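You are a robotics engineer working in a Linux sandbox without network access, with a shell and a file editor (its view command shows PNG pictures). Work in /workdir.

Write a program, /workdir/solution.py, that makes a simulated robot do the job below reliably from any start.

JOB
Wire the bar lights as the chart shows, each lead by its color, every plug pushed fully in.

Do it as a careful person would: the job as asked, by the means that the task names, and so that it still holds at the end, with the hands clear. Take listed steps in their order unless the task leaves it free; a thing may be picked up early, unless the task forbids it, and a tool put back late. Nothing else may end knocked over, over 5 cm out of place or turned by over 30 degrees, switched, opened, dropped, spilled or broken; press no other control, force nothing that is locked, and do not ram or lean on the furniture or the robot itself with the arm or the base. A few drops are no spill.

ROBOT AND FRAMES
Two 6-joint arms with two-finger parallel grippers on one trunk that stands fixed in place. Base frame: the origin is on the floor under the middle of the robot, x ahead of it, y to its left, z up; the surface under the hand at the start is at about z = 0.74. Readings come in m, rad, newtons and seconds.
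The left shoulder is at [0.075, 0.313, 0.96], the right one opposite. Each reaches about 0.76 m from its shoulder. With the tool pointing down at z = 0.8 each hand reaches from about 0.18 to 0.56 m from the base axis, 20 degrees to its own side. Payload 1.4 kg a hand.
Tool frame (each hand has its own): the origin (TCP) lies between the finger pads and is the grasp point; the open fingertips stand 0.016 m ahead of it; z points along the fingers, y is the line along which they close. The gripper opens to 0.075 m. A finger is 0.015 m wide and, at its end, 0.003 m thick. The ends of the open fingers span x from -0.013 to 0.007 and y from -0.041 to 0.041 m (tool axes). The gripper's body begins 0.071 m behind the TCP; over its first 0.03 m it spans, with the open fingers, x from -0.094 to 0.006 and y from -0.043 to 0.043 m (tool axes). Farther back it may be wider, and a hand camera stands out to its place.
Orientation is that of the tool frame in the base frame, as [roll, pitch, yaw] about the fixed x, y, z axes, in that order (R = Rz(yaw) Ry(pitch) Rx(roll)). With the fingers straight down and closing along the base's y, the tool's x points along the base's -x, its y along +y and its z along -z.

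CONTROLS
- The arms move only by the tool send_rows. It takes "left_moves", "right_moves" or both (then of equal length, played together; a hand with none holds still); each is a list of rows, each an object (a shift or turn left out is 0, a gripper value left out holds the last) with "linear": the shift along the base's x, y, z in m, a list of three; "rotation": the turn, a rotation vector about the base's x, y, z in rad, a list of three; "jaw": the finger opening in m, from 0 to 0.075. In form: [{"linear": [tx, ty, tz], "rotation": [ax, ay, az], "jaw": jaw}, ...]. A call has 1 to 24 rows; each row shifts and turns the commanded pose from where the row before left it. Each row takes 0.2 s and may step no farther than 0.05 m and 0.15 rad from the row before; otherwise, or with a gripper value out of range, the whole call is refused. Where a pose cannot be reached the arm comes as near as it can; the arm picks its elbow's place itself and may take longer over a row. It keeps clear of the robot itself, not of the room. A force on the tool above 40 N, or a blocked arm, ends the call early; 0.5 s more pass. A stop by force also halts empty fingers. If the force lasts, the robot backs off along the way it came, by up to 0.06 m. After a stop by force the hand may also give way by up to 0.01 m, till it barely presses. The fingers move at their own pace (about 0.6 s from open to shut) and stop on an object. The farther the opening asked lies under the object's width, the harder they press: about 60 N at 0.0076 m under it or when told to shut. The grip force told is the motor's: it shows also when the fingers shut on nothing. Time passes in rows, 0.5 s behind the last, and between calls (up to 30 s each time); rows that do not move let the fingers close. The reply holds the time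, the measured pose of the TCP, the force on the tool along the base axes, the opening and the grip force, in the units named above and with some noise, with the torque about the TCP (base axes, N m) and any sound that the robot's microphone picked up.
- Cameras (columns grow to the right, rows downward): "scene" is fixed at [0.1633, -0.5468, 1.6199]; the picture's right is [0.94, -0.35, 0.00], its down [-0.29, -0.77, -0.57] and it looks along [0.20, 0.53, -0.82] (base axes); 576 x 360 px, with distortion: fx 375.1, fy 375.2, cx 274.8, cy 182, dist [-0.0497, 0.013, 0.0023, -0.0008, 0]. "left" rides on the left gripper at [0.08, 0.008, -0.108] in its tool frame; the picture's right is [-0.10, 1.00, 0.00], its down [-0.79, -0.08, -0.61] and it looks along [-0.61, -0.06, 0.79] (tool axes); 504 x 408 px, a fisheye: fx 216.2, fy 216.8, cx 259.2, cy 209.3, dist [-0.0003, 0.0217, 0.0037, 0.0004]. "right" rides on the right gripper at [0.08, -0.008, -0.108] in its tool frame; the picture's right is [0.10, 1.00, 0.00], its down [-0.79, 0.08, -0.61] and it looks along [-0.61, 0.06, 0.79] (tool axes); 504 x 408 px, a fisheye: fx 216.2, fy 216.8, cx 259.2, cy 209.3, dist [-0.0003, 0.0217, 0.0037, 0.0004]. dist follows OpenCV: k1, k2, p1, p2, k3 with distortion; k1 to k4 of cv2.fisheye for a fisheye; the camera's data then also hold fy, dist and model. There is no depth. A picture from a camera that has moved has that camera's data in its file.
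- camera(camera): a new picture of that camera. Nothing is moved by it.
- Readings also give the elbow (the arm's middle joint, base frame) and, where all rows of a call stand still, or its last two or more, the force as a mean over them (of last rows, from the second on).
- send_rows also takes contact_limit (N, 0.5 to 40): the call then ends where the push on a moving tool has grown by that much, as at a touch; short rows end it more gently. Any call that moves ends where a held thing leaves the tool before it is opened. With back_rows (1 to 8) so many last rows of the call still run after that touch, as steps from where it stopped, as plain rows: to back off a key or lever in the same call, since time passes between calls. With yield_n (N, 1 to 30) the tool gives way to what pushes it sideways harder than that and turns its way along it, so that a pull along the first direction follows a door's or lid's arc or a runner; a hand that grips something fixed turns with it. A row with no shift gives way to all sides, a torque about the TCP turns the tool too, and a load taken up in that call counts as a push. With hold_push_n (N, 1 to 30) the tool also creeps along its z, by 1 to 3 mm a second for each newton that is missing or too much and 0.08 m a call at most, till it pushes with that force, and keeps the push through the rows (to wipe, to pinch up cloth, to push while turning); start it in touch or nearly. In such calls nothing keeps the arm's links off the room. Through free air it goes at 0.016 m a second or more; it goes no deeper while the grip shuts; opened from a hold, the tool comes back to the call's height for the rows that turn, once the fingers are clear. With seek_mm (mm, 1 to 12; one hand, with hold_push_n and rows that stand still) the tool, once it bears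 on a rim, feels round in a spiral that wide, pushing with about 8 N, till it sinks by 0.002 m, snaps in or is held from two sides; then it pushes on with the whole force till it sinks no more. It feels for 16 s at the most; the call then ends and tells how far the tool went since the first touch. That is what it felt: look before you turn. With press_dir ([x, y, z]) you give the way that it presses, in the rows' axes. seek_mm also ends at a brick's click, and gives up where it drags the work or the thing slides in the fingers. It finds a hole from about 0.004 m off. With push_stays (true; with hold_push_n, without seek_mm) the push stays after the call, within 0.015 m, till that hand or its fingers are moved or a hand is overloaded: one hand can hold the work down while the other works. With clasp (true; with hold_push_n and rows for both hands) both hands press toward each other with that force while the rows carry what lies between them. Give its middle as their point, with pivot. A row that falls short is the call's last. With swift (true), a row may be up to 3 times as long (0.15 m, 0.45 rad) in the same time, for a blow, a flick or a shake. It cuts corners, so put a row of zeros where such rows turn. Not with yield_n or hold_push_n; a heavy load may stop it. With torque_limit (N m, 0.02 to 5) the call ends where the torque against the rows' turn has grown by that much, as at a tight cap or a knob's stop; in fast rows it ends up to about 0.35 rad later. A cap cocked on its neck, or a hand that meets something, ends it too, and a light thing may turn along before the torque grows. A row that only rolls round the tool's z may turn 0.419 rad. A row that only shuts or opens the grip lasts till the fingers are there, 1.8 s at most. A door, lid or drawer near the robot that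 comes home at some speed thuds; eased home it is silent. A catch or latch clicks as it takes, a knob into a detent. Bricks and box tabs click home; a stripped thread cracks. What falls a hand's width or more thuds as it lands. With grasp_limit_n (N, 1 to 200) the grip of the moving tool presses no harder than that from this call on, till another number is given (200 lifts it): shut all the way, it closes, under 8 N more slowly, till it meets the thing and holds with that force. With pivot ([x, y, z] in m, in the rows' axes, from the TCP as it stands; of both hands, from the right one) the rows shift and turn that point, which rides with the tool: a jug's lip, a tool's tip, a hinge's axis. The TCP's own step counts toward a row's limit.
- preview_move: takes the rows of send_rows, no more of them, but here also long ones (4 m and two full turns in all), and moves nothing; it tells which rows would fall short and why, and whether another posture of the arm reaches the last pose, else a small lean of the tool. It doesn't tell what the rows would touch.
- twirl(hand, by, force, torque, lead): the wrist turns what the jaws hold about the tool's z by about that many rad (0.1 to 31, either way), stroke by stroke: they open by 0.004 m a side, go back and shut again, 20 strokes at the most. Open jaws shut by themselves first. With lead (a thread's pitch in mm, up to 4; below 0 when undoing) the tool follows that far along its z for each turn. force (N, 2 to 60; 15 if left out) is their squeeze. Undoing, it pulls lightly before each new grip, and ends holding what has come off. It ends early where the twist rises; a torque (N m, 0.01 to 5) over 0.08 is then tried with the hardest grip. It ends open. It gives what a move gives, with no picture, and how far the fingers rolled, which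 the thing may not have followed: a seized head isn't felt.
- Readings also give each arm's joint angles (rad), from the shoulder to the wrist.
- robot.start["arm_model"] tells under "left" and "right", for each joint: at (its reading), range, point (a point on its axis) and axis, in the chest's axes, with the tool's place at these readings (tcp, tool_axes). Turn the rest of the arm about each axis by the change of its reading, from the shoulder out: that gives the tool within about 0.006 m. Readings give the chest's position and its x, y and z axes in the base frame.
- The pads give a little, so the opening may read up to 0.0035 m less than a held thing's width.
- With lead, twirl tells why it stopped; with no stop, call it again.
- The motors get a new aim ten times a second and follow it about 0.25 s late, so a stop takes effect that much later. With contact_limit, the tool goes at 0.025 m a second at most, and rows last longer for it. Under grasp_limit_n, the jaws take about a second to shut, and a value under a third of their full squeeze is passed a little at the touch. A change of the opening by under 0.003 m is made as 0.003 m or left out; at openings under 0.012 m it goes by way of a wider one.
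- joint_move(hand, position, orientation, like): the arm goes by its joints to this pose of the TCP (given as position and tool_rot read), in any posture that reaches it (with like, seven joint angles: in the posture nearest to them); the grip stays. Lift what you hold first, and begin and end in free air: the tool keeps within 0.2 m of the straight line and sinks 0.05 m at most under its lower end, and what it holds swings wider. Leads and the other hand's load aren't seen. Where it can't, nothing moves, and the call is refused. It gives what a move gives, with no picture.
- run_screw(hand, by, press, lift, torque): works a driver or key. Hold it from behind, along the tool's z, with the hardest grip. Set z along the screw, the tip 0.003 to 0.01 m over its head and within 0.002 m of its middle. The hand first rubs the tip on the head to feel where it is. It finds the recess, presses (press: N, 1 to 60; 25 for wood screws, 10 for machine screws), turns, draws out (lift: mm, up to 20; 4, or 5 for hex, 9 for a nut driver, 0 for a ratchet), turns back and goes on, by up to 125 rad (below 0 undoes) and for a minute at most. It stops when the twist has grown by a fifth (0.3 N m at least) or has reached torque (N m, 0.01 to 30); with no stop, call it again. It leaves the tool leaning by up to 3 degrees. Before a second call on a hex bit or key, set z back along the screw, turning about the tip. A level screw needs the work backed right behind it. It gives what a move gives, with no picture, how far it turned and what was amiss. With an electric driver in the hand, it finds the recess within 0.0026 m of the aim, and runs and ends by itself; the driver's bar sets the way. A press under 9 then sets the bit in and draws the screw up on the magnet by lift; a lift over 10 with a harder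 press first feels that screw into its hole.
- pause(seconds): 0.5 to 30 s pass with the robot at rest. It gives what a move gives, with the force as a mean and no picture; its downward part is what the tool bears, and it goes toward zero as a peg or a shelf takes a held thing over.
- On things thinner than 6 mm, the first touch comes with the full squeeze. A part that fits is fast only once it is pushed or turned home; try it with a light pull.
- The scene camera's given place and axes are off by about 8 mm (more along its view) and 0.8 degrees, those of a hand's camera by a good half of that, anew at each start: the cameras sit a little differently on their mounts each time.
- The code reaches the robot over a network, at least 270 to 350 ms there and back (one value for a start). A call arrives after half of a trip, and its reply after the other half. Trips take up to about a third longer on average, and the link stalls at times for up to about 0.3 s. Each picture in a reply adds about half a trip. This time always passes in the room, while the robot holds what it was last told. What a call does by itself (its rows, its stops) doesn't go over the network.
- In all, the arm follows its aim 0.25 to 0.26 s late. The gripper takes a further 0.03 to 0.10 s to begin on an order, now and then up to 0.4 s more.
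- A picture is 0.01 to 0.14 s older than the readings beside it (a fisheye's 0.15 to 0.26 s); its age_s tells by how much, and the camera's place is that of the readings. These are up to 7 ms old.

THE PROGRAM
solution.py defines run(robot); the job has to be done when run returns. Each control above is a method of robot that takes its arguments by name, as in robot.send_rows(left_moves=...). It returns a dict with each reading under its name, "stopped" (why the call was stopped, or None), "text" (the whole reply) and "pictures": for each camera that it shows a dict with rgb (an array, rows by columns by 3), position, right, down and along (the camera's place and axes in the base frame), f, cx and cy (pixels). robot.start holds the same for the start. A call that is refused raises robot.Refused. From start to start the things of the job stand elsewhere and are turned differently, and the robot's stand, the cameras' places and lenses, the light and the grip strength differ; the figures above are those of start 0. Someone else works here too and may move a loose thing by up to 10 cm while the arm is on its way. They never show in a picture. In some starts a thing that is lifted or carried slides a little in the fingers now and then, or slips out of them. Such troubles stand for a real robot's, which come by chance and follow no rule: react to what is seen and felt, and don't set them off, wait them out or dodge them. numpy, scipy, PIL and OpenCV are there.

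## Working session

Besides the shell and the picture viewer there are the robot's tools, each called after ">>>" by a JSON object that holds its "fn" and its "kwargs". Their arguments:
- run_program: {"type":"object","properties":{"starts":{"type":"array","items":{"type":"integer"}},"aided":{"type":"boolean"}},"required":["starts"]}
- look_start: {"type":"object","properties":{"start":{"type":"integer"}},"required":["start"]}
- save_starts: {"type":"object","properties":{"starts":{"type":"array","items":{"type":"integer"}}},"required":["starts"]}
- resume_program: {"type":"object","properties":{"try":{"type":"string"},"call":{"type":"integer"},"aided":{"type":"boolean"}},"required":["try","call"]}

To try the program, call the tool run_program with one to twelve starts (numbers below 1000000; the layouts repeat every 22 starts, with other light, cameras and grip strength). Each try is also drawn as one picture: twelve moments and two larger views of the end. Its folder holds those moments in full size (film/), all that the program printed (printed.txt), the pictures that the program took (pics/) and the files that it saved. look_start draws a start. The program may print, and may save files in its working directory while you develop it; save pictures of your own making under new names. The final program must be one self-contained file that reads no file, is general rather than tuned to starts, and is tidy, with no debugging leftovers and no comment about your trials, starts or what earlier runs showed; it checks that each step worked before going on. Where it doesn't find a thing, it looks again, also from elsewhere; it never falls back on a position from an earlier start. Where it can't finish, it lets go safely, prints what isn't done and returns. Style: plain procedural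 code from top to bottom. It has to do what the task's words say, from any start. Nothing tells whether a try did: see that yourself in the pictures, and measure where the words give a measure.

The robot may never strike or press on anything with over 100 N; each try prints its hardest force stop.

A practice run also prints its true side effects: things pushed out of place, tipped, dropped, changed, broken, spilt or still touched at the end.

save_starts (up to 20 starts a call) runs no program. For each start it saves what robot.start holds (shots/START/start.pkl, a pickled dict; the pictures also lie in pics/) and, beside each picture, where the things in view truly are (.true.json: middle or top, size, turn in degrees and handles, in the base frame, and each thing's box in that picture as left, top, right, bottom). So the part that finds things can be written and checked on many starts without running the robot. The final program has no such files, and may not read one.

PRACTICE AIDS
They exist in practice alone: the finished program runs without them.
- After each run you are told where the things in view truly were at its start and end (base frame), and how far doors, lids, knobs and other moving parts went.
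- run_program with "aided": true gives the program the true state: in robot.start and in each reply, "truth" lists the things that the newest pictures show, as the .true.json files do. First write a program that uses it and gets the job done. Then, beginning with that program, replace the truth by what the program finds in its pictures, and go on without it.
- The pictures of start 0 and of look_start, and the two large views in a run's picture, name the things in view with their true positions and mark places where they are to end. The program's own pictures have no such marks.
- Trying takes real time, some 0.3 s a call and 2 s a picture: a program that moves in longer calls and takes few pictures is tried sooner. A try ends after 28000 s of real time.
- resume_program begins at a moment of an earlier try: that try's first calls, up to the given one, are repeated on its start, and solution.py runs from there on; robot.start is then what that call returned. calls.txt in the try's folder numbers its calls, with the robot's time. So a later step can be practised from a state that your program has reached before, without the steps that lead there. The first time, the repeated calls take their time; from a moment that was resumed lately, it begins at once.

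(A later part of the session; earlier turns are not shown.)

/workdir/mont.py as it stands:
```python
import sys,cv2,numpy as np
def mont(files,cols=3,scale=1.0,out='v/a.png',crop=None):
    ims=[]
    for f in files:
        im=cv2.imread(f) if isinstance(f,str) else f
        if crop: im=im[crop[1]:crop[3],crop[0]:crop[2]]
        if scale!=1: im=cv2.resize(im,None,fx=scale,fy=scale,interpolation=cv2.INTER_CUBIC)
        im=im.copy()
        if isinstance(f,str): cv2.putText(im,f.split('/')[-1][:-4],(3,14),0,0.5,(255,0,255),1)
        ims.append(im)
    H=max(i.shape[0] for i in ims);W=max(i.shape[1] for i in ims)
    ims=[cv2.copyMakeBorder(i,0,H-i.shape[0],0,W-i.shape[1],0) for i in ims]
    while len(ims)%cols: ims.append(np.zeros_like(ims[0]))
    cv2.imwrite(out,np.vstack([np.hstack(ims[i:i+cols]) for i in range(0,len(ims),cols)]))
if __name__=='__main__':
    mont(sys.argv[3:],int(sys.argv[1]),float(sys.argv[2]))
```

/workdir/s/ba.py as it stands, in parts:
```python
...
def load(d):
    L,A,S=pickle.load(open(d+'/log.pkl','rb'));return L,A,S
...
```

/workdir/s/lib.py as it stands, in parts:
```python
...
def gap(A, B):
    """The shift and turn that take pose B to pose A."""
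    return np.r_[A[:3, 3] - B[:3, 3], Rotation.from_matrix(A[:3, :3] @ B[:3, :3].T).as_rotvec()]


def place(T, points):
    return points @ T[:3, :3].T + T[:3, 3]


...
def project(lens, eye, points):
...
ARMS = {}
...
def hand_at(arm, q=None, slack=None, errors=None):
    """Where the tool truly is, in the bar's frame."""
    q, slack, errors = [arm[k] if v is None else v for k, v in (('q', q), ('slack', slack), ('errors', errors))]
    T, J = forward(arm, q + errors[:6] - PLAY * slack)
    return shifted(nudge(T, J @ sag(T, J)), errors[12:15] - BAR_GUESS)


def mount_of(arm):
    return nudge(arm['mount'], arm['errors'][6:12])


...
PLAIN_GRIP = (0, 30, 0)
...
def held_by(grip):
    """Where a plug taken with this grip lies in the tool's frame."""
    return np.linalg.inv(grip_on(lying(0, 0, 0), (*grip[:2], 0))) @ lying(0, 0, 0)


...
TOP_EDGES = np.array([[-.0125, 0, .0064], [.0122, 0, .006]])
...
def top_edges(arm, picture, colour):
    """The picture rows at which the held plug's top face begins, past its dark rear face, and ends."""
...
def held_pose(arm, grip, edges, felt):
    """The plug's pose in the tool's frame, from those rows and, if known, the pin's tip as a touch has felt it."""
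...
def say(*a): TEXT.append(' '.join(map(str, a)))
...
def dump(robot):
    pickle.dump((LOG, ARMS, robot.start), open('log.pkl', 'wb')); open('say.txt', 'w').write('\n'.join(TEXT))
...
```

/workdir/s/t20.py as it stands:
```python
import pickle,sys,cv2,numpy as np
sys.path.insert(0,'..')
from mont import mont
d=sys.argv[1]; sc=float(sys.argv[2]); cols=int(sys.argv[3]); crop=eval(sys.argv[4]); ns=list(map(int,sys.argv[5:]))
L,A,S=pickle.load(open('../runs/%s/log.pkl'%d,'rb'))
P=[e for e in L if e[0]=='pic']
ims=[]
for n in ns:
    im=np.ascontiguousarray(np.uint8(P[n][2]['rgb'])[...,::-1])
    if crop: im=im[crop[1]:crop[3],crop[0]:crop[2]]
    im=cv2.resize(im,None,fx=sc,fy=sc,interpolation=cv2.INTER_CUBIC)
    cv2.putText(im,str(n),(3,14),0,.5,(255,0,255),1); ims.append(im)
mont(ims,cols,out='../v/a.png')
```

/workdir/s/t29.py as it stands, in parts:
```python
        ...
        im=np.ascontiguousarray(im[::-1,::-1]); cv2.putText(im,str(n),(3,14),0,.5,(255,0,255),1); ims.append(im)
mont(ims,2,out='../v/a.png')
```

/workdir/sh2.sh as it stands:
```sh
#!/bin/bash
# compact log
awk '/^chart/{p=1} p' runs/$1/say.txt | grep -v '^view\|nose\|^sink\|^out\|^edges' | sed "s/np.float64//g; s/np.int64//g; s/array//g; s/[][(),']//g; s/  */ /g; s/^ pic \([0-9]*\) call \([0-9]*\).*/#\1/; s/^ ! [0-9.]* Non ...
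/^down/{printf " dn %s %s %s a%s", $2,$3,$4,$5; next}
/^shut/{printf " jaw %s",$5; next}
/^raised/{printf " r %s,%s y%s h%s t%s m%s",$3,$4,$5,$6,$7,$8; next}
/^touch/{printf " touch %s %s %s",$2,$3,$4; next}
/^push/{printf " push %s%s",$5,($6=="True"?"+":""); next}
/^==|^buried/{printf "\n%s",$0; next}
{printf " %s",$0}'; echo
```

View /workdir/runs/032_start11/film.png

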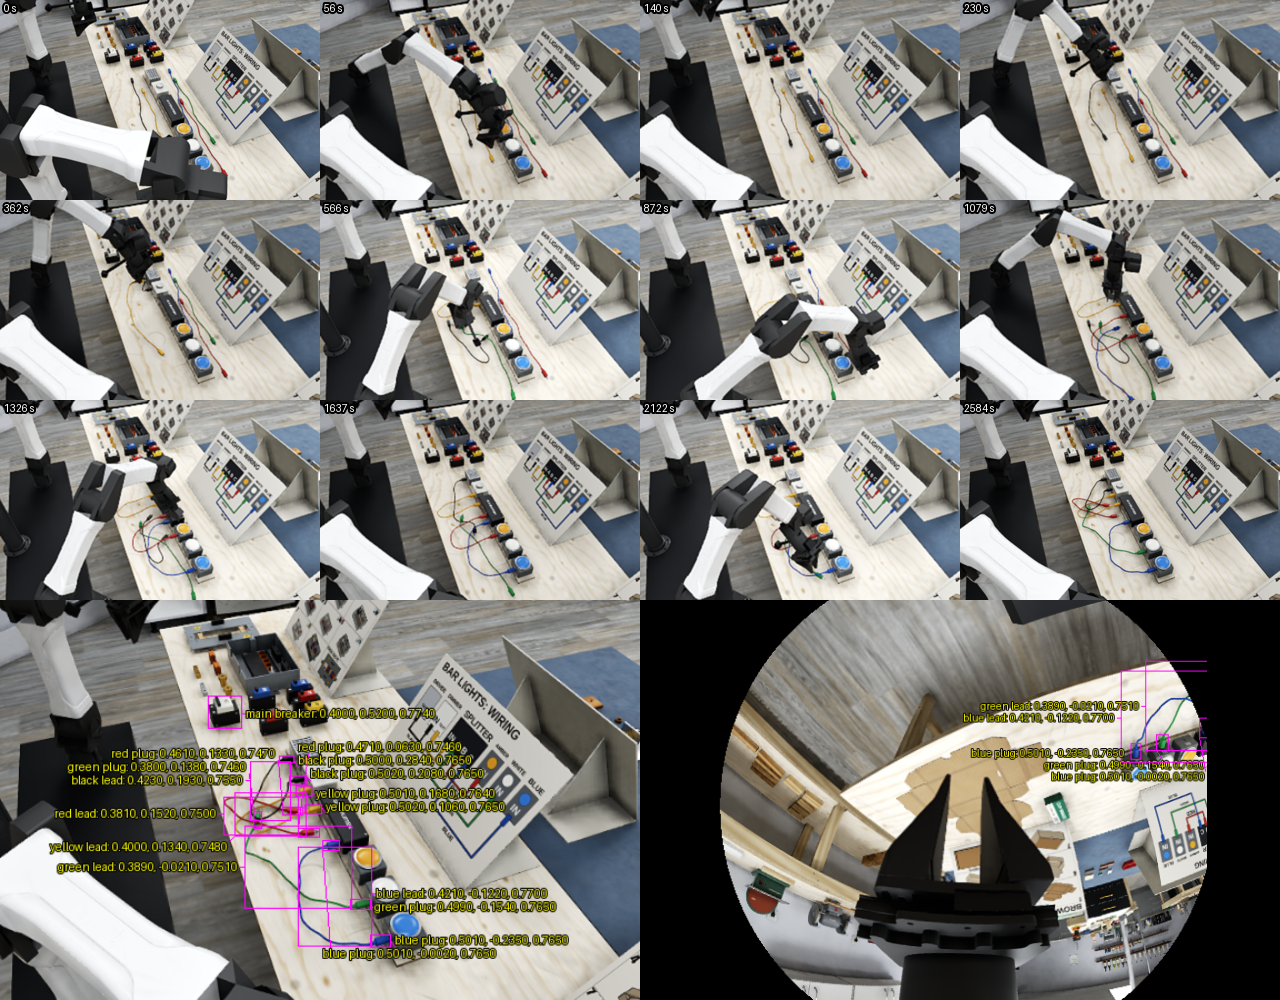

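```bash
cd /workdir/s; python3 t20.py 032_start11 1.1 3 "None" 43 47 49 50 51 52; python3 - <<'E'
import pickle
from lib import *
L,A,S=pickle.load(open('../runs/032_start11/log.pkl','rb')); ARMS.update(A)
k=[i for i,e in enumerate(L) if e[0]=='pic']
for e in L[k[50]:k[52]+1]:
    if e[0]=='move':
        a=A[e[1]]; a.update(e[3]); F=hand_at(a)
        print(e[1],e[2]['time'],F[:3,3]*1e3,Rotation.from_matrix(F[:3,:3]@np.diag([-1.,1,-1])).as_euler('xyz',degrees=True),e[3]['jaw'],e[2][e[1]+'_contact_force'])
    else: print(e[0])
E
```

```text
pic
held
left 367.1 [-44.1 137.6  36.2] [ -0.5 -30.    0.3] 0.0109 [-3.9, 0.6, 1.0]
left 368.4 [-39.7 137.6  36.4] [  0.1 -29.5  -0.1] 0.0109 [-3.0, 0.2, 0.3]
left 369.6 [-35.3 138.3  37.7] [  0.1 -29.6  -0.1] 0.0109 [-2.9, -0.1, 1.4]
left 370.9 [-34.1 139.4  35.6] [  0.2 -29.6  -0.2] 0.0109 [-2.5, -0.1, -0.3]
left 372.3 [-31.1 138.5  35.3] [  0.4 -29.1  -0.3] 0.0109 [-4.8, 0.8, 0.8]
left 374.4 [-27.7 137.6  37.4] [ -0.3 -29.4   0. ] 0.0109 [-9.7, 0.7, 1.1]
left 380.0 [-21.9 137.4  36.8] [ -0.4 -30.8   0. ] 0.0109 [-2.5, 0.4, -1.4]
left 381.7 [-23.  137.7  36.5] [ -0.3 -30.4  -0.1] 0.0109 [0.4, -0.3, -1.2]
left 383.1 [-23.  137.9  36.4] [ -0.3 -30.3  -0.1] 0.0219 [-0.4, -1.2, 0.9]
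left 385.8 [-32.4 139.2  86. ] [ -0.7 -31.1   0.1] 0.0219 [2.4, -0.3, -1.0]
pic
left 391.1 [ -49.8 -120.3  111.5] [-14.6   8.   72.7] 0.0016 [-1.5, 1.8, -0.4]
pic
```

View /workdir/v/a.png

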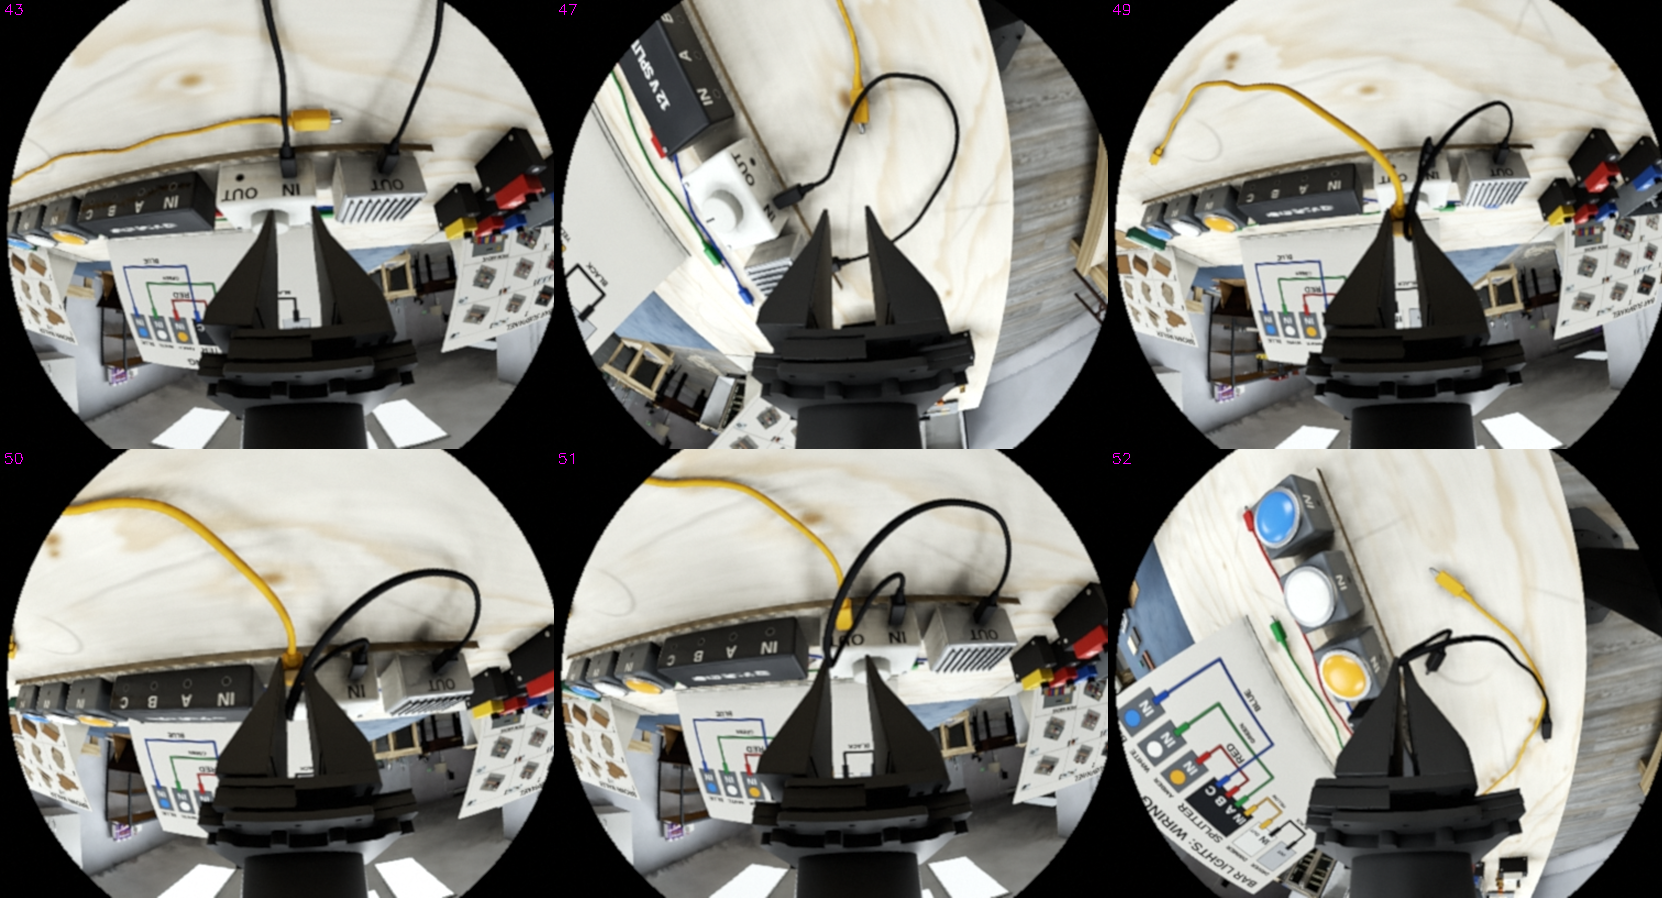

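```bash
cd /workdir; ./sh2.sh 032_start18 | sed 's/ right hand out of reach[^#]*rad/ OOR/'; echo; ./sh2.sh 032_start14 | sed 's/ right hand out of reach[^#]*rad/ OOR/'
```

```text
 chart 0.75 black black yellow yellow green red blue red green blue #28 #29 #30 #31 #32
buried black 172 yellow 15 green 43 red 56 blue 0 black yellow
== yellow -50.1 72.5 92.0 0.07 right 0 30 0 -18.2 -308.3 -88.0 0.38 right 0 30 10 #33 #34 r -51.7,72.4 y92.3 h0.4 t1. m0.15 dn -0.2 0. 4.3 a0.003 jaw 0.0107 #35 held -2.2 -2.7 0.8 #36 touch 1.6 -2.4 0.4 !snap push 6.7+ #37 #38
== yellow -77.1 -151. -60.0 0.23 left 0 30 0 #39 #40 r -74.,-156.5 y-61.6 h-0.2 t1.9 m0.21 dn 2.2 0.3 1.1 a0.0 jaw 0.0109 #41 held -1.6 -2. 0.7 #42 touch 8.3 1.3 -0.7 !snap push 7.1+ #43
buried black 474 green 36 red 55 blue 8 black
== black -70.3 326.7 97.0 0.07 left 0 30 0 -14.2 -54.8 -81.0 0.23 left 0 30 25 #44 #45 r -69.5,326.7 y96.3 h-0.7 t11.1 m0.23 dn 0.9 0.5 1.9 a0.0 jaw 0.011 #46 held -0.7 -1.1 2.5 #47 touch 4.3 1.1 -1.5 !snap push 8.6+ #48 #49
== black -18.6 -65.5 -70.0 0.24 left 0 30 0 #50 dn -3.2 -2.5 -0.2 a0.0 jaw 0.0109 #51 held 0.6 0.7 1.3 #52 touch 1.5 0.7 1.3 !snap push 6.3+ #53
buried green 38 red 0 blue 0 
== red 77.9 173.3 85.0 5.83 left 1 12 5 83. -208.6 -90.0 2.81 right 1 12 -5 #54 #55 r 82.9,-210.1 y-90.5 h2.7 t0.8 m0.22 dn -0.1 0. -0.9 a0.0 jaw 0.011 over 82.8 -12.9 536. -95. -350. 0. -0.2 1. -0.2  ! 430.9 None OOR rest -98.5 -27. 107.0 #56 #57
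== red -101. -24.9 99.0 0.03 right 0 30 0 -46.7 -368.6 -115.0 0.26 right 0 24 5 #58 #59 r -98.9,-25.1 y101.6 h1.5 t-4.2 m0.24 dn 0.5 -0.3 -0.5 a0.0 jaw 0.011 #60 held 0. 0. 0. #61 touch 4.5 -1. 0.1 push -0.0 #62 held 0. 0. 0. rest -99.7 -24.8 96.0 #63
== red -103.8 -21. 41.0 0.02 left 0 30 0 -52.7 -375.5 -52.0 0.27 right 0 30 0 #64 #65 r -105.4,-25.3 y43.3 h2. t-2. m0.26 dn 0.6 -1.9 -1.1 a0.0 jaw 0.015 #66
== red -104.5 -26.3 39.0 0.03 left 0 30 0 -52.7 -375.5 -52.0 0.27 right 0 30 0 #67 #68 r -105.3,-26.4 y39.3 h3.7 t-6.6 m0.25 dn 1.9 1.1 -2.3 a0.0 jaw 0.015 #69
== red -104.7 -28. 40.0 0.03 left 0 30 0 -52.7 -375.5 -52.0 0.27 right 0 30 0 #70 #71 r -105.5,-24.3 y40.6 h0.5 t4.9 m0.28 dn -0.3 -0.3 0.4 a0.0 jaw 0.0149 #72
== red -107.4 -24.2 40.0 0.03 left 0 30 0 -52.7 -375.5 -52.0 0.27 right 0 30 0 #73 #74 r -109.3,-23.5 y40. h3.1 t-2. m0.28 dn 0. -0.2 -1.7 a0.0 jaw 0.015 #75
== red -107.5 -23.8 38.0 0.03 left 0 30 0 -52.7 -375.5 -52.0 0.27 right 0 30 0 #76 #77 r -108.3,-23.7 y38.8 h2.5 t2.6 m0.28 dn 0.6 0.9 -1. a0.0 jaw 0.0149 #78
== red -109.9 -24.2 37.0 0.03 left 0 30 0 -52.7 -375.5 -52.0 0.27 right 0 30 0 #79 #80 r -108.4,-22.5 y38.4 h0.9 t-3.4 m0.33 dn 0.1 3.1 0.3 a0.0 jaw 0.0154 #81
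== red -111.4 -21.8 38.0 0.03 left 0 30 0 -52.7 -375.5 -52.0 0.27 right 0 30 0 #82 #83 r -112.5,-22.1 y38.9 h5.7 t-8.1 m0.27 dn 1.5 -1.3 -1. a0.0 jaw 0.0152 #84
== red -113.2 -20.3 38.0 0.02 left 0 30 0 -52.7 -375.5 -52.0 0.27 right 0 30 0 #85 #86 r -113.6,-20.9 y39.1 h3.6 t-2.9 m0.25 dn 0.8 -1. -2. a0.0 jaw 0.015 #87
== red -114.8 -20.6 40.0 0.02 left 0 30 0 -52.7 -375.5 -52.0 0.27 right 0 30 0 #88 #89 r -114.6,-19.8 y41.1 h1.7 t6.7 m0.3 dn 0.2 -2. -0.1 a0.0 jaw 0.0149 #90
== red -114.7 -20.1 42.0 0.02 left 0 30 0 -52.7 -375.5 -52.0 0.27 right 0 30 0 #91 #92 r -115.6,-19.7 y41.2 h4. t-3.9 m0.26 dn 1.1 -2.1 0.3 a0.0 jaw 0.0152 #93
== red -114. -20.4 41.0 0.02 left 0 30 0 -52.7 -375.5 -52.0 0.27 right 0 30 0 #94 #95 r -114.7,-20.9 y40.5 h2.1 t-2.5 m0.26 dn 0.9 -0.7 -0.9 a0.0 jaw 0.0154 #96
== red -113.7 -22.7 41.0 0.03 left 0 30 0 -52.7 -375.5 -52.0 0.27 right 0 30 0 #97 #98 r -115.,-19.9 y40.9 h1.8 t2.6 m0.28 dn 0.9 3.6 -0.4 a0.0 jaw 0.0152 FAILED red
buried green 0 blue 42 
== green 85.8 239.2 91.0 1.48 left 0 30 0 98.3 -143.3 -87.0 2.41 right 0 24 5 #99
== green 109.3 -100.1 -122.0 2.53 right 1 12 5 98.3 -143.3 -87.0 2.41 right 0 24 5 #100 #101
== green 70.3 -66.6 -90.0 20 None None 109.5 -99.8 -122.0 2.53 right 1 12 5 #102 #103 r 109.1,-100.5 y-119.5 h3.5 t3.6 m0.21 dn -1.1 -0.7 3.7 a0.003 jaw 0.0 #104
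== green 70.9 -66.6 -90.0 20 None None 108.8 -98.7 -122.0 4.53 right 1 12 5 #105 #106 r 109.1,-99.9 y-121.6 h7.3 t9.1 m0.22 dn 2. -1.3 -0.8 a0.003 jaw 0.0 #107
== green 69.9 -65.6 -90.0 20 None None 108.9 -97.5 -125.0 2.53 right 1 12 5 #108 #109 r 109.,-98.5 y-123.8 h2.9 t6.2 m0.21 dn 1.2 -0.6 -2.8 a0.003 jaw 0.011 over 85.9 -83.5 534.9 -95. -350. 0. -0.2 1. -0.2 rest -79.4 -0.4 108.0 #110
== green -77.4 3.8 127.0 0.04 right 0 24 -5 -73.6 -368.9 -101.0 0.18 right 0 30 0 #111 #112 r -77.5,-1.7 y127.3 h4.7 t-6.1 m0.22 dn 1.6 2.1 -4.2 a0.0 jaw 0.011 #113 held 0.4 0.3 0.9 #114 touch 3.6 -1.2 0.8 !snap push 6.6+ #115 #116 #117
== green -129.6 -186.6 -57.0 0.0 right 0 30 0 #118 #119 r -130.3,-185.1 y-57.5 h1.9 t-0.7 m0.18 dn 0.2 0.3 3.2 a0.003 jaw 0.0109 #120 held -1.7 -2.3 3.  #121 touch 1.5 -0.2 0.6 !snap push 6.6+ #122
buried blue 0 
== blue 125.1 100.8 87.0 1.48 right 0 38 -15 118.2 -273.5 -94.0 0.29 right 0 30 5 #123 #124 r 119.3,-281.4 y-91.1 h-0.7 t-0.4 m0.16 dn 0.1 2.2 -1. a0.0 jaw 0.0109 over 120.2 -78. 530.2 -95. -350. 0. 0.7 0.7 0.2  ! 1086.7 None OOR #125 held -0.3 -0.4 0.5 #126 touch 4.6 -0.4 1. !snap push 6.0+ #127 #128
== blue -98.8 -328.5 -67.0 0.06 right 0 30 0 #129 #130 r -98.9,-326.8 y-67.6 h2. t-1. m0.17 dn 0.5 -0.5 -1. a0.0 jaw 0.011 #131 held -0.1 -0.2 0.8 #132 touch 4. 0.1 -0.1 !snap push 7.2+ #133 #134 #135 #136
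buried red 24 red
== red -117.6 -16.9 39.0 0.02 left 0 30 0 -50.3 -374. -68.0 0.27 right 0 30 0 #137 #138 r -118.4,-18.4 y40.8 h5.4 t-19. m0.3 dn 0.1 0.2 1.4 a0.003 jaw 0.0109 #139 held 1.3 1.4 5.2 #140 touch 0.6 2.9 -1.5 push 1.5 push 2.0 #141 held 1.4 1.6 3.2 #142 touch 1.8 2. -2.4 push 0.3 #143 held 1.3 1. 4.2 #144 touch 1.8 2.3 -3.5 push 1.2 #145 held 1.3 1.4 5.2 #146 touch -0.2 3.4 1.2 push 0.2 #147 held 3. 0.8 4.6 #148 touch 3.6 1.6 -3.5 push 1.3 push 1.8 #149 held 3. 1. 4.5 #150 touch 1.9 5.3 0. push 0.1 #151 held 2.8 1. 5.  #152 touch 1.4 0.6 0.4 push 0.1 rest -50.7 -75. 25.0 #153
== red -50.2 -68. -9.0 0.07 left 0 30 0 -55.4 -348. -36.0 0.24 right 0 30 0 #154 #155 r -50.9,-74.6 y5. h3.3 t-12.8 m0.26 dn 2.8 -0.3 -4.5 a0.0 jaw 0.011 #156 held 2.9 4.3 -0.3 #157 touch 8.2 -0.1 3.6 push 0.7 #158 held -3.2 6.7 1.  rest -58.8 -102.7 23.0 #159
== red -17.3 -102.7 -65.0 0.11 left 0 38 10 -64.7 -300.8 -75.0 0.19 right 0 30 0 #160 dn 2.2 -0.4 -0.1 a0.0 jaw 0.0109 #161 held -0.3 -0.8 2.7 #162 touch 4.7 1.2 0.8 !snap push 6.5+ #163 #164
== red -73.9 -271.5 -77.0 0.17 right 0 30 0 #165 #166 r -74.1,-271.9 y-77.7 h1.5 t-2.5 m0.35 dn 0.2 3.3 6.1 a0.003 jaw 0.0107 #167 held -3.7 -4.5 2.6 #168 touch -0.8 -0.2 1.4 !snap push 6.5+ #169 #170 #171 #172

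 chart 0.93 black black yellow yellow green red blue red green blue #28 #29 #30 #31
buried black 117 yellow 0 green 0 red 0 blue 0 black yellow
== yellow -126.1 225.3 100.0 0.09 left 0 24 5 -56.9 -151.3 -86.0 0.23 left 0 30 0 #32 #33 r -127.,225.1 y98.7 h1.2 t4.4 m0.17 dn 0.3 0. 0.1 a0.0 jaw 0.0111 #34 held 0.1 0.2 -1.  #35 touch 4.4 -0.1 0.4 !snap push 6.8+ #36 #37
== yellow -59. -140.7 -63.0 0.22 left 0 30 0 #38 #39 r -59.3,-140.1 y-63.6 h0.6 t4. m0.16 dn 1.3 0.7 -0. a0.0 jaw 0.0109 #40 held 1. 0.6 14.2 #41 touch 5.5 1.2 -5.3 push 2.0 push 2.5 #42 held 1. 0.6 13.4 #43 touch 6.3 0.3 -3. push 1.0 #44 held -3.3 2.6 13.8 #45 touch 2.5 0.1 -2.3 push 1.4 push 1.4 #46 held -3.3 2.9 13.4 #47 touch 1.1 0.7 0.1 push 1.4 push 1.4 #48 held -3.3 3. 13.  #49 touch 1.9 -0.3 -2.3 push 1.0 #50 held -3.4 3.2 12.3 #51 touch 0.1 3.8 -2. push -0.2 #52 held -1.7 2.5 12.1 #53 touch 2.5 -0.3 -1.4 push 2.2 push 2.8 rest -58.5 -139.7 -86.0 #54
== yellow -60.8 -139.4 -67.0 0.21 left 0 30 0 #55 #56 r -62.5,-137.7 y-63. h2.3 t-0.3 m0.17 dn 1.2 1. -2.1 a0.0 jaw 0.0111 #57 held 1.1 0.9 7.4 #58 touch 3.4 1.1 -2.8 push 0.4 #59 held -0.5 1.5 7.3 #60 touch 4.6 0.1 0.7 !snap push 6.1+ #61
buried black 106 green 0 red 0 blue 0 black
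== black -73.5 223.9 77.0 0.03 left 0 30 0 -175.9 -123. -99.0 0.3 left 0 30 0 #62
== black -47.9 258.6 57.0 0.0 left 0 30 0 -175.9 -123. -99.0 0.3 left 0 30 0 #63 #64 r -47.7,258.4 y56.2 h0.8 t-0.7 m0.25 dn 2. 0. -0.6 a0.0 jaw 0.0109 #65 held -0.3 -0.6 2.2 #66 touch 3.9 0.2 -0.1 !snap push 7.5+ #67 #68
== black -183.7 -55. -101.0 0.23 left 0 30 0 #69 #70 r -182.6,-53.6 y-100.1 h0.8 t17.2 m0.3 dn 1. -0.4 3.3 a0.0 jaw 0.0106 #71 held -1.5 -2.4 15.  rest -136.6 -53.5 -98.0 #72 #73 #74 #75
== black -138. -55.8 -35.0 0.23 left 0 30 0 #76
== black -135.2 -48.5 -70.0 0.23 left 0 30 0 #77 #78 r -136.,-48.8 y-63.9 h8.1 t-29.8 m0.36 dn 1.6 -0.4 -4.2 a0.0 jaw 0.0111 #79 held 2.4 2.9 2.5 #80 touch 7.8 -0.1 -1.8 !snap push 7.5+ #81
buried green 0 red 0 blue 0 
== green 176.7 265.5 79.0 5.97 left 0 30 -25 123.4 -112.6 -100.0 6.55 right 1 24 20 #82 dn 3.6 -5.1 -5.1 a0.0 jaw 0.0108 over 129.7 64.7 531.6 -95. -350. 0. 0.8 0.4 0.3 rest -68.5 -11.9 66.0 #83 #84
== green -64.7 -12. 66.0 0.05 left 0 30 0 -112.7 -366.3 -71.0 0.18 right 0 30 0 #85 #86 r -64.2,-11.1 y65.8 h-2.5 t11.7 m0.19 dn 1.1 1.5 1.9 a0.0 jaw 0.0111 #87 held -0.4 -0.6 0.4 #88 touch 5.5 -0.4 -0.7 !snap push 7.0+ #89 #90
== green -137.7 -242.3 -71.0 0.06 right 0 30 0 #91 #92 r -136.6,-242.2 y-71.7 h1.5 t3.9 m0.17 dn 0.7 -1.7 1.1 a0.0 jaw 0.0109 #93 held 0.2 0.2 0.2 #94 touch 2.7 -0.1 3.2 push 0.2 #95 held -0.7 0.8 -0.5 #96 touch 5.2 -0.2 0.3 !snap push 6.3+ #97
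buried red 0 blue 0 
== red 131.6 126.7 76.0 5.07 left 1 0 -20 141.2 -255.2 -86.0 4.31 right 1 12 20 #98 #99 r 143.1,-256.2 y-84.8 h-2.8 t-2.6 m0.27 dn -0.9 3.8 -1.8 a0.0 jaw 0.012 over 127.6 -60.7 518.4 -95. -350. 0. -0.2 1. -0.1  ! 1027.5 None OOR rest -70.9 -13.5 106.0 #100 #101
== red -79.1 -17.1 75.0 0.02 right 0 30 0 -69.7 -362.1 -119.0 0.26 right 1 0 0 #102 #103 r -78.2,-15.7 y75.6 h-0.5 t-0.6 m0.19 dn 0.1 0.1 1.9 a0.0 jaw 0.0109 #104 held 0.2 0.5 -2.2 #105 touch 5.9 -0.3 0. !snap push 6.5+ #106 #107
== red -77.8 -314.2 -66.0 0.21 right 0 30 0 #108 #109 r -78.7,-313.3 y-65.5 h1.1 t-0.2 m0.2 dn 1. 0.2 0.4 a0.0 jaw 0.0111 #110 held -0.2 0.1 -2.4 #111 touch 5.1 -0.4 0.2 !snap push 6.8+ #112
buried blue 0 
== blue 94.3 187.5 92.0 5.21 left 1 12 -10 124.2 -194. -84.0 4.07 right 1 0 20 #113 #114 r 118.8,-197.2 y-84. h4.9 t-7.4 m0.16 dn 1.1 3.7 -5.2 a0.0 jaw 0.0113 over 95.3 -1.8 536.9 -95. -350. 0. -0.1 1. -0.   ! 1215.9 None OOR rest -73.4 -41.7 101.0 #115 #116 #117 #118
== blue -77.2 -45.7 83.0 0.01 right 0 30 0 27.8 -346.9 -135.0 0.08 right 1 12 0 #119 #120 r -76.,-44. y91.6 h6.3 t-25.8 m0.26 dn 2.6 2.2 -3.1 a0.0 jaw 0.0111 #121 held 1.8 2.3 3.4 #122 touch 10.4 -0.5 -1.5 !snap push 7.2+ #123 #124
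== blue 100.3 -281.7 -86.0 0.02 right 1 0 10 #125
== blue 94.1 -283.7 -47.0 0.02 right 0 0 20 #126 #127 r 94.6,-282.8 y-51.5 h7.6 t-40.7 m0.27 dn 0.4 4.2 -4.2 a0.0 jaw 0.0111 rest -48.7 -321.6 -90.0 #128
== blue -48.7 -330.7 -54.0 0.06 right 0 30 0 #129 #130 r -47.3,-330.8 y-53.9 h-1.8 t8.1 m0.18 dn -0.8 0.2 2.7 a0.0 jaw 0.0111 #131 held 0.3 0.5 -0.7 #132 touch 5.7 0.3 -0.2 !snap push 6.3+ #133 #134 #135 #136
```

```bash
cd /workdir; ./sh2.sh 032_start15 | sed 's/ right hand out of reach[^#]*rad/ OOR/'; echo; ./sh2.sh 032_start13 | sed 's/ right hand out of reach[^#]*rad/ OOR/'; grep -h "^  !" runs/032_start*/say.txt | grep -v "snap\|out of reach" | cut -c1-150
```

```text
 chart 0.94 black black yellow yellow green red blue red green blue #28 #29 #30 #31 #32 #33
buried black 1 yellow 0 green 0 red 0 blue 0 black yellow
== black -126.8 155.9 83.0 0.1 left 1 0 0 -139.4 -222.8 -113.0 0.4 left 0 38 10 #34 #35 r -125.8,156.5 y82. h2. t-1.6 m0.21 dn 0.2 1.1 0.2 a0.0 jaw 0.0111 rest -121.4 124.7 51.0 #36 #37
== black -118.6 139.4 72.0 0.12 left 0 24 0 -137.4 -244.1 -108.0 0.42 left 0 38 10 #38 #39 r -119.2,138. y70.5 h2.2 t-0.8 m0.29 dn 0.5 -1.6 0.3 a0.0 jaw 0.0111 #40 held -0.4 -0.5 1.5 #41 touch 4. -0.1 0.1 !snap push 6.6+ #42 #43
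== black -147.1 -67.4 -98.0 0.25 left 0 30 0 #44 #45 r -146.7,-69.6 y-97. h3.7 t0.6 m0.25 dn -0.3 -1.8 6.4 a0.003 jaw 0.0107 #46 held -3.8 -4.5 0.3 #47 touch 0.3 0.6 1.2 !snap push 6.3+ #48
buried yellow 18 green 0 red 0 blue 0 yellow
== yellow -22.4 276.4 72.0 0.14 left 0 0 -10 -161.8 -81.9 -111.0 0.16 left 0 30 0 #49 #50
== yellow -26.6 275.9 30.0 0.14 left 0 12 -30 -161.8 -81.9 -111.0 0.16 left 0 30 0 #51
== yellow -26.6 273.8 31.0 0.14 None None -161.8 -81.9 -111.0 0.16 left 0 30 0 rake left 0.5 -0. -0.9 raked -9.3 -0.4 0.6 3.9 0.7 1.2
== yellow -170.5 -49.1 -90.0 0.19 left 0 30 0 -161.8 -81.9 -111.0 0.16 left 0 30 0 #52 DRIFT 1.1 1. 1. 1. 1.4 -0.7 #53 #54
== yellow -31.7 275.2 28.0 0.14 left 0 24 -35 -168.6 -46. -88.0 0.12 left 0 30 0 #55 #56 r -168.8,-45.5 y-89.2 h4. t4.3 m0.16 dn 0.8 0. 0.4 a0.0 jaw 0.0111 #57 held 0.2 0.4 -1.6 #58 touch 5.3 0.8 0.5 !snap push 6.5+ #59 #60
== yellow -34.3 280.9 24.0 0.14 left 0 30 -15 #61 dn 0.4 2. 0.5 a0.0 jaw 0.0107 #62 held -1.1 -1.9 14.  #63 touch 1. 0.9 -1.7 push 2.0 push 2.3 #64 held -1. -1.8 13.5 #65 touch 1. 1. -1.4 push 1.5 push 1.9 #66 held -1. -1.8 13.9 #67 touch 1.9 0.9 -1.8 push 1.0 #68 held -1.2 -1.6 13.5 #69 touch 2.2 0.9 -1.3 push 1.4 push 1.6 #70 held -1.2 -1.6 13.5 #71 touch 1.7 1. -2.2 push 1.0 #72 held -1.2 -1.4 13.1 #73 touch -0.2 5.2 -4.4 push 0.9 #74 held 0.4 -1.9 12.1 #75 touch 4.1 0.3 -2.2 push 1.4  ! 701.1 stopped in row 13 left hand: the force on the tool passed its limit at 40 N the readings are from after the stop; the commanded pose is now the measured one  push -12.7 rest -70.8 299.9 83.0 #76
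== yellow -66. 304.4 72.0 0.17 left 0 30 0 #77 #78 r -66.,304.8 y69.6 h0.6 t-4. m0.19 dn 0.6 -0.4 0.5 a0.0 jaw 0.0111 #79 held 1.2 1. 11.1 #80 touch 3.9 3.9 -3.8 push 0.7 #81 held -0.8 1.9 11.3 #82 touch 4. 0.6 0.9 !snap push 6.8+ #83
buried green 0 red 0 blue 0 
== green 186.6 266.5 78.0 5.97 left 0 30 -25 141.1 -112.5 -97.0 7.45 right 1 24 25 #84 #85 r 190.2,270.3 y82.4 h-7.2 t10.6 m0.21
== green 188.3 269.4 78.0 5.97 left 0 30 -25 141.1 -112.5 -97.0 7.45 right 1 24 25 #86 dn 0.8 -2.7 -5.8 a0.0 jaw 0.0107 over 129.7 68.2 529.7 -95. -320. 0. 0.9 0.4 0.3 rest -87.6 18.7 57.0 #87 #88
== green -85.2 22. 60.0 0.02 left 0 30 0 -117.3 -339.7 -75.0 0.15 right 0 30 0 #89 #90 r -84.8,24.3 y58.9 h0. t3.4 m0.16 dn -1.1 -0.3 1.9 a0.0 jaw 0.0111 #91 held -0.3 -0.5 0.4 #92 touch 4.5 0.7 0.9 !snap push 6.7+ #93 #94
== green -139.3 -246.3 -75.0 0.06 right 0 30 0 #95 #96 r -138.9,-247.3 y-75.1 h2.1 t0.3 m0.2 dn 1.3 0.3 0.3 a0.0 jaw 0.0111 #97 held 0.3 0.6 -0.6 #98 touch 6.7 -0.8 -0.6 !snap push 6.3+ #99
buried red 0 blue 0 
== red 104.4 99.4 87.0 6.56 left 1 12 -15 98.7 -284.8 -91.0 2.79 right 0 38 15 #100
== red 104.4 99.4 87.0 6.56 left 1 12 -15 100.4 -284.2 -92.0 2.35 right 0 30 15 #101 #102 r 102.2,-285.1 y-91.9 h-4.2 t4.9 m0.2 dn 1.2 3.5 2.3 a0.0 jaw 0.0111 over 93.7 -79.9 522.5 -95. -350. 0. 0.7 0.7 0.3  ! 1062.3 None OOR #103 held -4.3 -5.4 0.9 rest -84.6 -26.5 80.0 #104 #105
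== red -81.7 -25.5 49.0 0.03 left 0 30 0 -115. -317.8 -27.0 0.21 right 0 30 0 #106 #107 r -82.1,-24.8 y47.8 h1.4 t-2.7 m0.18 dn 0.7 -1.2 0.7 a0.0 jaw 0.0111 #108 held 0.2 -0.1 5.7 #109 touch 5.5 0.7 0.6 !snap push 6.7+ #110 #111
== red -124.3 -293.8 -74.0 0.19 right 0 30 0 #112 #113 r -123.7,-293.9 y-73.4 h1.1 t0.2 m0.19 dn 0.9 0.9 0.8 a0.0 jaw 0.0111 #114 held -0. -0.1 0.4 #115 touch 5.5 -0.4 -0.4 !snap push 6.8+ #116
buried blue 0 
== blue 117.5 204.9 91.0 4.21 left 1 24 -10 132.1 -178.5 -88.0 4.31 right 1 12 20 #117 #118 r 117.7,204.9 y87.6 h-2.1 t-4.9 m0.19 dn -1.6 -7.2 8.6 a0.0 jaw 0.0 #119
== blue 105.7 203.4 95.0 3.97 left 1 12 -10 132.1 -178.5 -88.0 4.31 right 1 12 20 #120 #121 r 106.1,203.9 y95.4 h-2.9 t-1.1 m0.2 dn -1.9 -1.2 0.1 a0.0 jaw 0.0111 over 113. 7.4 526.2 -95. -320. 0. 0.3 0.1 -0.9 rest -91.2 -40.2 73.0 #122 #123 #124 #125
== blue -88.4 -32.4 81.0 0.0 right 0 30 0 -132.2 -346.4 -55.0 0.08 right 0 30 0 #126 #127 r -90.5,-36.8 y79.2 h4.8 t-13.4 m0.21 dn 1.3 -0.9 -2.2 a0.0 jaw 0.0111 #128 held 1.5 1.9 3.6 #129 touch 5.9 -0.8 -0.3 !snap push 7.0+ #130 #131
== blue -134.8 -296.1 -78.0 0.03 right 0 30 0 #132 #133 r -134.,-296.8 y-78.1 h1.3 t2.3 m0.17 dn -0.3 -1.4 1.2 a0.0 jaw 0.0111 #134 held -0. -0.2 1.3 #135 touch 5.4 -0.6 -0.9 !snap push 6.2+ #136 #137 #138 #139

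 chart 0.16 black black yellow yellow green red blue red green blue #29 chart 0.57 black black yellow yellow green red blue red green blue #30 #31 #32 #33 #34 #35 #36
buried black 11 yellow 0 green 0 red 0 blue 0 black yellow
== yellow -185.8 175.4 118.0 0.04 left 1 0 0 -43.5 -182. -83.0 0.26 left 0 38 0 #37 #38 r -182.3,173.8 y117. h2.3 t-11.2 m0.18 dn 0.4 -0.9 0.7 a0.0 jaw 0.011 rest -70.1 165.3 78.0 #39 #40
== yellow -69.2 165.9 76.0 0.03 left 0 30 0 -36.3 -200.9 -63.0 0.28 left 0 38 0 #41 #42 r -70.9,165.8 y75.8 h2.2 t-3.9 m0.24 dn 0.7 -0.5 -1. a0.0 jaw 0.011 #43 held 1.5 1.4 12.7 #44 touch 2.4 2.2 3.2 push 0.2 #45 held 0.8 1.7 12.8 #46 touch 4.8 0.5 -2.4 push 1.0 #47 held -2. 3. 12.6 #48 touch 1. 0.8 -1.5 push 1.6 push 1.5 #49 held -0.2 -0.2 0.  #50 touch 4.8 0.1 1. !snap push 6.8+ #51 #52
== yellow -63. -148.1 -66.0 0.22 left 0 30 0 #53 #54 r -61.8,-148.6 y-66.5 h0.1 t6.8 m0.16 dn 0.7 0.7 0.5 a0.0 jaw 0.011 #55 held -0.3 -0.4 0.9 #56 touch 4.6 0.1 0.6 !snap push 7.0+ #57
buried black 47 green 1 red 0 blue 14 black
== black -127.1 265.9 92.0 0.01 left 0 30 0 -106.2 -118.4 -85.0 0.3 left 0 30 0 #58 #59 r -125.4,265.2 y91.4 h1. t2.5 m0.23 dn -0.3 0.7 0.4 a0.0 jaw 0.011 #60 held -0.1 -0. -0.4 #61 touch 3.5 0.2 0.5 !snap push 7.6+ #62 #63
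== black -112.3 -69.7 -85.0 0.25 left 0 30 0 #64 #65 r -112.5,-69.5 y-86.5 h1. t2. m0.24 dn 2.2 1.4 0.4 a0.0 jaw 0.0111 #66 held -0.1 -0.2 0.4 #67 touch 5.3 -0.2 -0.1 !snap push 7.6+ #68
buried green 0 red 0 blue 0 
== green 80.8 163. 86.0 20 None None 71. -222.4 -92.0 20 None None rake left 0.3 0. -0.9 raked 39. -1.1 -13.6 7.3 -2.5 3.8 #69
== green 99.7 162.6 82.0 3.82 left 0 24 -10 71. -222.4 -92.0 20 None None #70 #71 r 100.7,162.4 y83.1 h-2.7 t6. m0.19 dn 0.2 0.1 1.1 a0.0 jaw 0.011 over 76.3 -39.9 523.9 -95. -350. 0. 0.8 0.5 0.2 #72 held 1.4 0.8 18.5 rest -77.6 -11.4 66.0 #73 #74
== green -76.2 -8.6 48.0 0.05 left 0 30 0 -123.5 -265. -29.0 0.08 right 0 30 0 #75 #76 r -75.3,-6.8 y47.8 h-0.5 t6.4 m0.2 dn 1.2 2.3 0.9 a0.0 jaw 0.011 #77 held -0.1 -0.5 4.2 #78 touch 7. 1. -0.3 !snap push 6.2+ #79 #80
== green -126.3 -238.6 -70.0 0.05 right 0 30 0 #81 #82 r -127.1,-236.7 y-70.4 h2. t0.5 m0.2 dn 1.2 0.2 -0.1 a0.0 jaw 0.0111 #83 held -0.2 -0.4 1.1 #84 touch 5.2 -0.7 -0.2 !snap push 6.4+ #85
buried red 0 blue 0 
== red 104.5 66.1 83.0 4.56 left 1 12 -15 84.5 -317.8 -91.0 2.85 right 1 24 5 #86 #87 r 84.8,-317.2 y-90.9 h-0.9 t-11.3 m0.23 dn -0.2 -2.3 -0.1 a0.0 jaw 0.0109 over 93. -126.3 527.5 -95. -350. 0. -0.3 0.9 -0.1 rest -95. -49.8 120.0 #88
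== red -96. -35.9 127.0 0.04 right 0 24 0 -51.3 -385.4 -113.0 0.28 right 0 24 5 #89 #90 r -96.9,-41.8 y109.9 h5.3 t-19.9 m0.24 dn 2.6 0.3 -0.6 a0.0 jaw 0.011 #91 held 0.3 0.3 0.3 #92 touch 7.4 -1.6 -0.8 !snap push 7.3+ #93 #94
== red -83.8 -305. -66.0 0.2 right 0 30 0 #95 #96 r -84.5,-304.9 y-65.4 h2.5 t-4.8 m0.22 dn 0.3 0.1 -1.2 a0.0 jaw 0.0112 #97 held 0.6 0.6 2.6 #98 touch 3. -1.4 0.6 !snap push 6.4+ #99
buried blue 0 
== blue 162.9 181.9 85.0 5.97 left 0 30 -25 144.8 -202.6 -93.0 4.31 right 1 12 20 #100 #101 r 145.1,-201. y-89.8 h-1.5 t-8.8 m0.2 dn -1.5 4.9 -2.1 a0.0 jaw 0.011 over 129.5 -7.3 517.8 -95. -350. 0. -0.2 1. -0.1  ! 1012.6 None OOR rest -81.1 -53.7 112.0 #102 #103
== blue -81.7 -39.1 100.0 0.01 right 0 30 0 -72.6 -385.4 -119.0 0.12 right 1 0 0 #104 #105 r -84.5,-42.5 y91.6 h4. t-6.2 m0.24 dn 0.1 -0.4 -1.8 a0.0 jaw 0.0112 #106 held -9.2 -10.3 17.7 rest -71.4 -46.9 94.0 #107
== blue -73.6 -42.4 48.0 0.01 left 0 30 0 -73.7 -418.1 -80.0 0.15 right 0 30 0 #108 #109 r -75.3,-46.6 y52.8 h2.7 t2.2 m0.26 dn 1.1 0. -2.3 a0.0 jaw 0.011 #110 held 1. 0.7 9.8 #111 touch 6.8 1.1 -0.4 !snap push 6.9+ #112 #113
== blue -86.8 -347.7 -66.0 0.08 right 0 30 0 #114 #115 r -86.,-345.4 y-65.6 h1.2 t2.5 m0.16 dn 0.6 0.4 -0.2 a0.0 jaw 0.011 #116 held -0.2 -0.2 -0.2 #117 touch 4.8 -0.9 -0.1 !snap push 7.1+ #118 #119 #120 #121
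  ! 391.1 None ['heard: pop, pop']
  ! 2203.8 stopped in row 13 (right hand): the arm was blocked; the commanded pose is now the measured one []
  ! 2224.8 stopped in row 12 (right hand): the arm was blocked; the commanded pose is now the measured one []
  ! 2362.6 None ['heard: pop, pop']
  ! 2440.8 None ['heard: pop']
  ! 701.1 stopped in row 13 (left hand): the force on the tool passed its limit at 40 N (the readings are from after the stop); the commanded pose is 
  ! 713.8 stopped in row 7 (right hand): the force on the tool passed its limit at 40 N (the readings are from after the stop); the commanded pose is 
```

```bash
cd /workdir/s; cat > t31.py <<'E'
# gather in-hand pictures
import pickle,sys,re,glob,os
from lib import *
out=[]
for d in sorted(glob.glob('../runs/03[1-9]_start*')+glob.glob('../runs/04*_start*')):
    if not os.path.exists(d+'/log.pkl'): continue
    L,A,S=pickle.load(open(d+'/log.pkl','rb')); P=[e for e in L if e[0]=='pic']
    T=open(d+'/say.txt').read().split('\n'); n=None; colour=None
    for i,t in enumerate(T):
        if t.startswith('=='): colour=t.split()[1]
        if t.startswith('  pic'): n=int(t.split()[1])
        if t.startswith('edges'):
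            res=''; touch=None
            for u in T[i+1:]:
                if u.startswith(('edges','==','buried')): break
                if u.startswith('push'): res='ok' if 'True' in u else 'miss'
                if u.startswith('touch'): touch=u
            e=P[n]; arm=dict(A[e[1]]); arm.update(e[3],jaw=float(e[3]['jaw'])); arm['views']=[]; arm['lens']={k:v for k,v in e[2].items() if k!='rgb'}
            out.append(dict(run=d[8:],n=n,colour=colour,arm=arm,pic=e[2],edges=t,held=T[i+1],res=res,touch=touch,truth=e[4]))
pickle.dump(out,open('inhand.pkl','wb')); print(len(out))
E
python3 t31.py; cat > t32.py <<'E'
import pickle,sys
from lib import *
import lib
sys.path.insert(0,'..')
from mont import mont
D=pickle.load(open('inhand.pkl','rb'))
sel=eval(sys.argv[1]); ims=[]; last=None
for k,o in enumerate(D):
    arm,p=o['arm'],o['pic']
    e=top_edges(arm,p,o['colour']); h=held_pose(arm,PLAIN_GRIP,e,None); s=gap(np.linalg.inv(held_by(PLAIN_GRIP))@h,np.eye(4))[[0,2,4]]*[1e3,1e3,57]
    first=last!=(o['run'],o['colour'],o['n']-2); last=(o['run'],o['colour'],o['n'])
    if not sel(k,o,e,s,first): continue
    near,far=project(p,mount_of(arm),place(held_by(PLAIN_GRIP),TOP_EDGES)); u,v=np.int32(near)
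    im=cv2.resize(np.ascontiguousarray(np.uint8(p['rgb'])[v-26:v+28,u-16:u+16,::-1]),None,fx=5,fy=5,interpolation=cv2.INTER_CUBIC)
    for r in ([] if e is None else e):
        y=int((r-(v-26)+.5)*5); cv2.line(im,(0,y),(25,y),(255,0,255),1); cv2.line(im,(135,y),(160,y),(255,0,255),1)
    for j,t in enumerate(['%d %s #%d'%(k,o['run'][9:],o['n']),'%.0f %.0f %.0f %s'%(*s,o['res'])]): cv2.putText(im,t,(2,250+14*j),0,.45,(255,0,255),1)
    ims.append(im)
print(len(ims)); mont(ims[:55],11,out='../v/a.png')
E
python3 t32.py "lambda k,o,e,s,first: first and (e is None or abs(s[2])>4 or o['res']!='ok')"
```

```text
216
57
```

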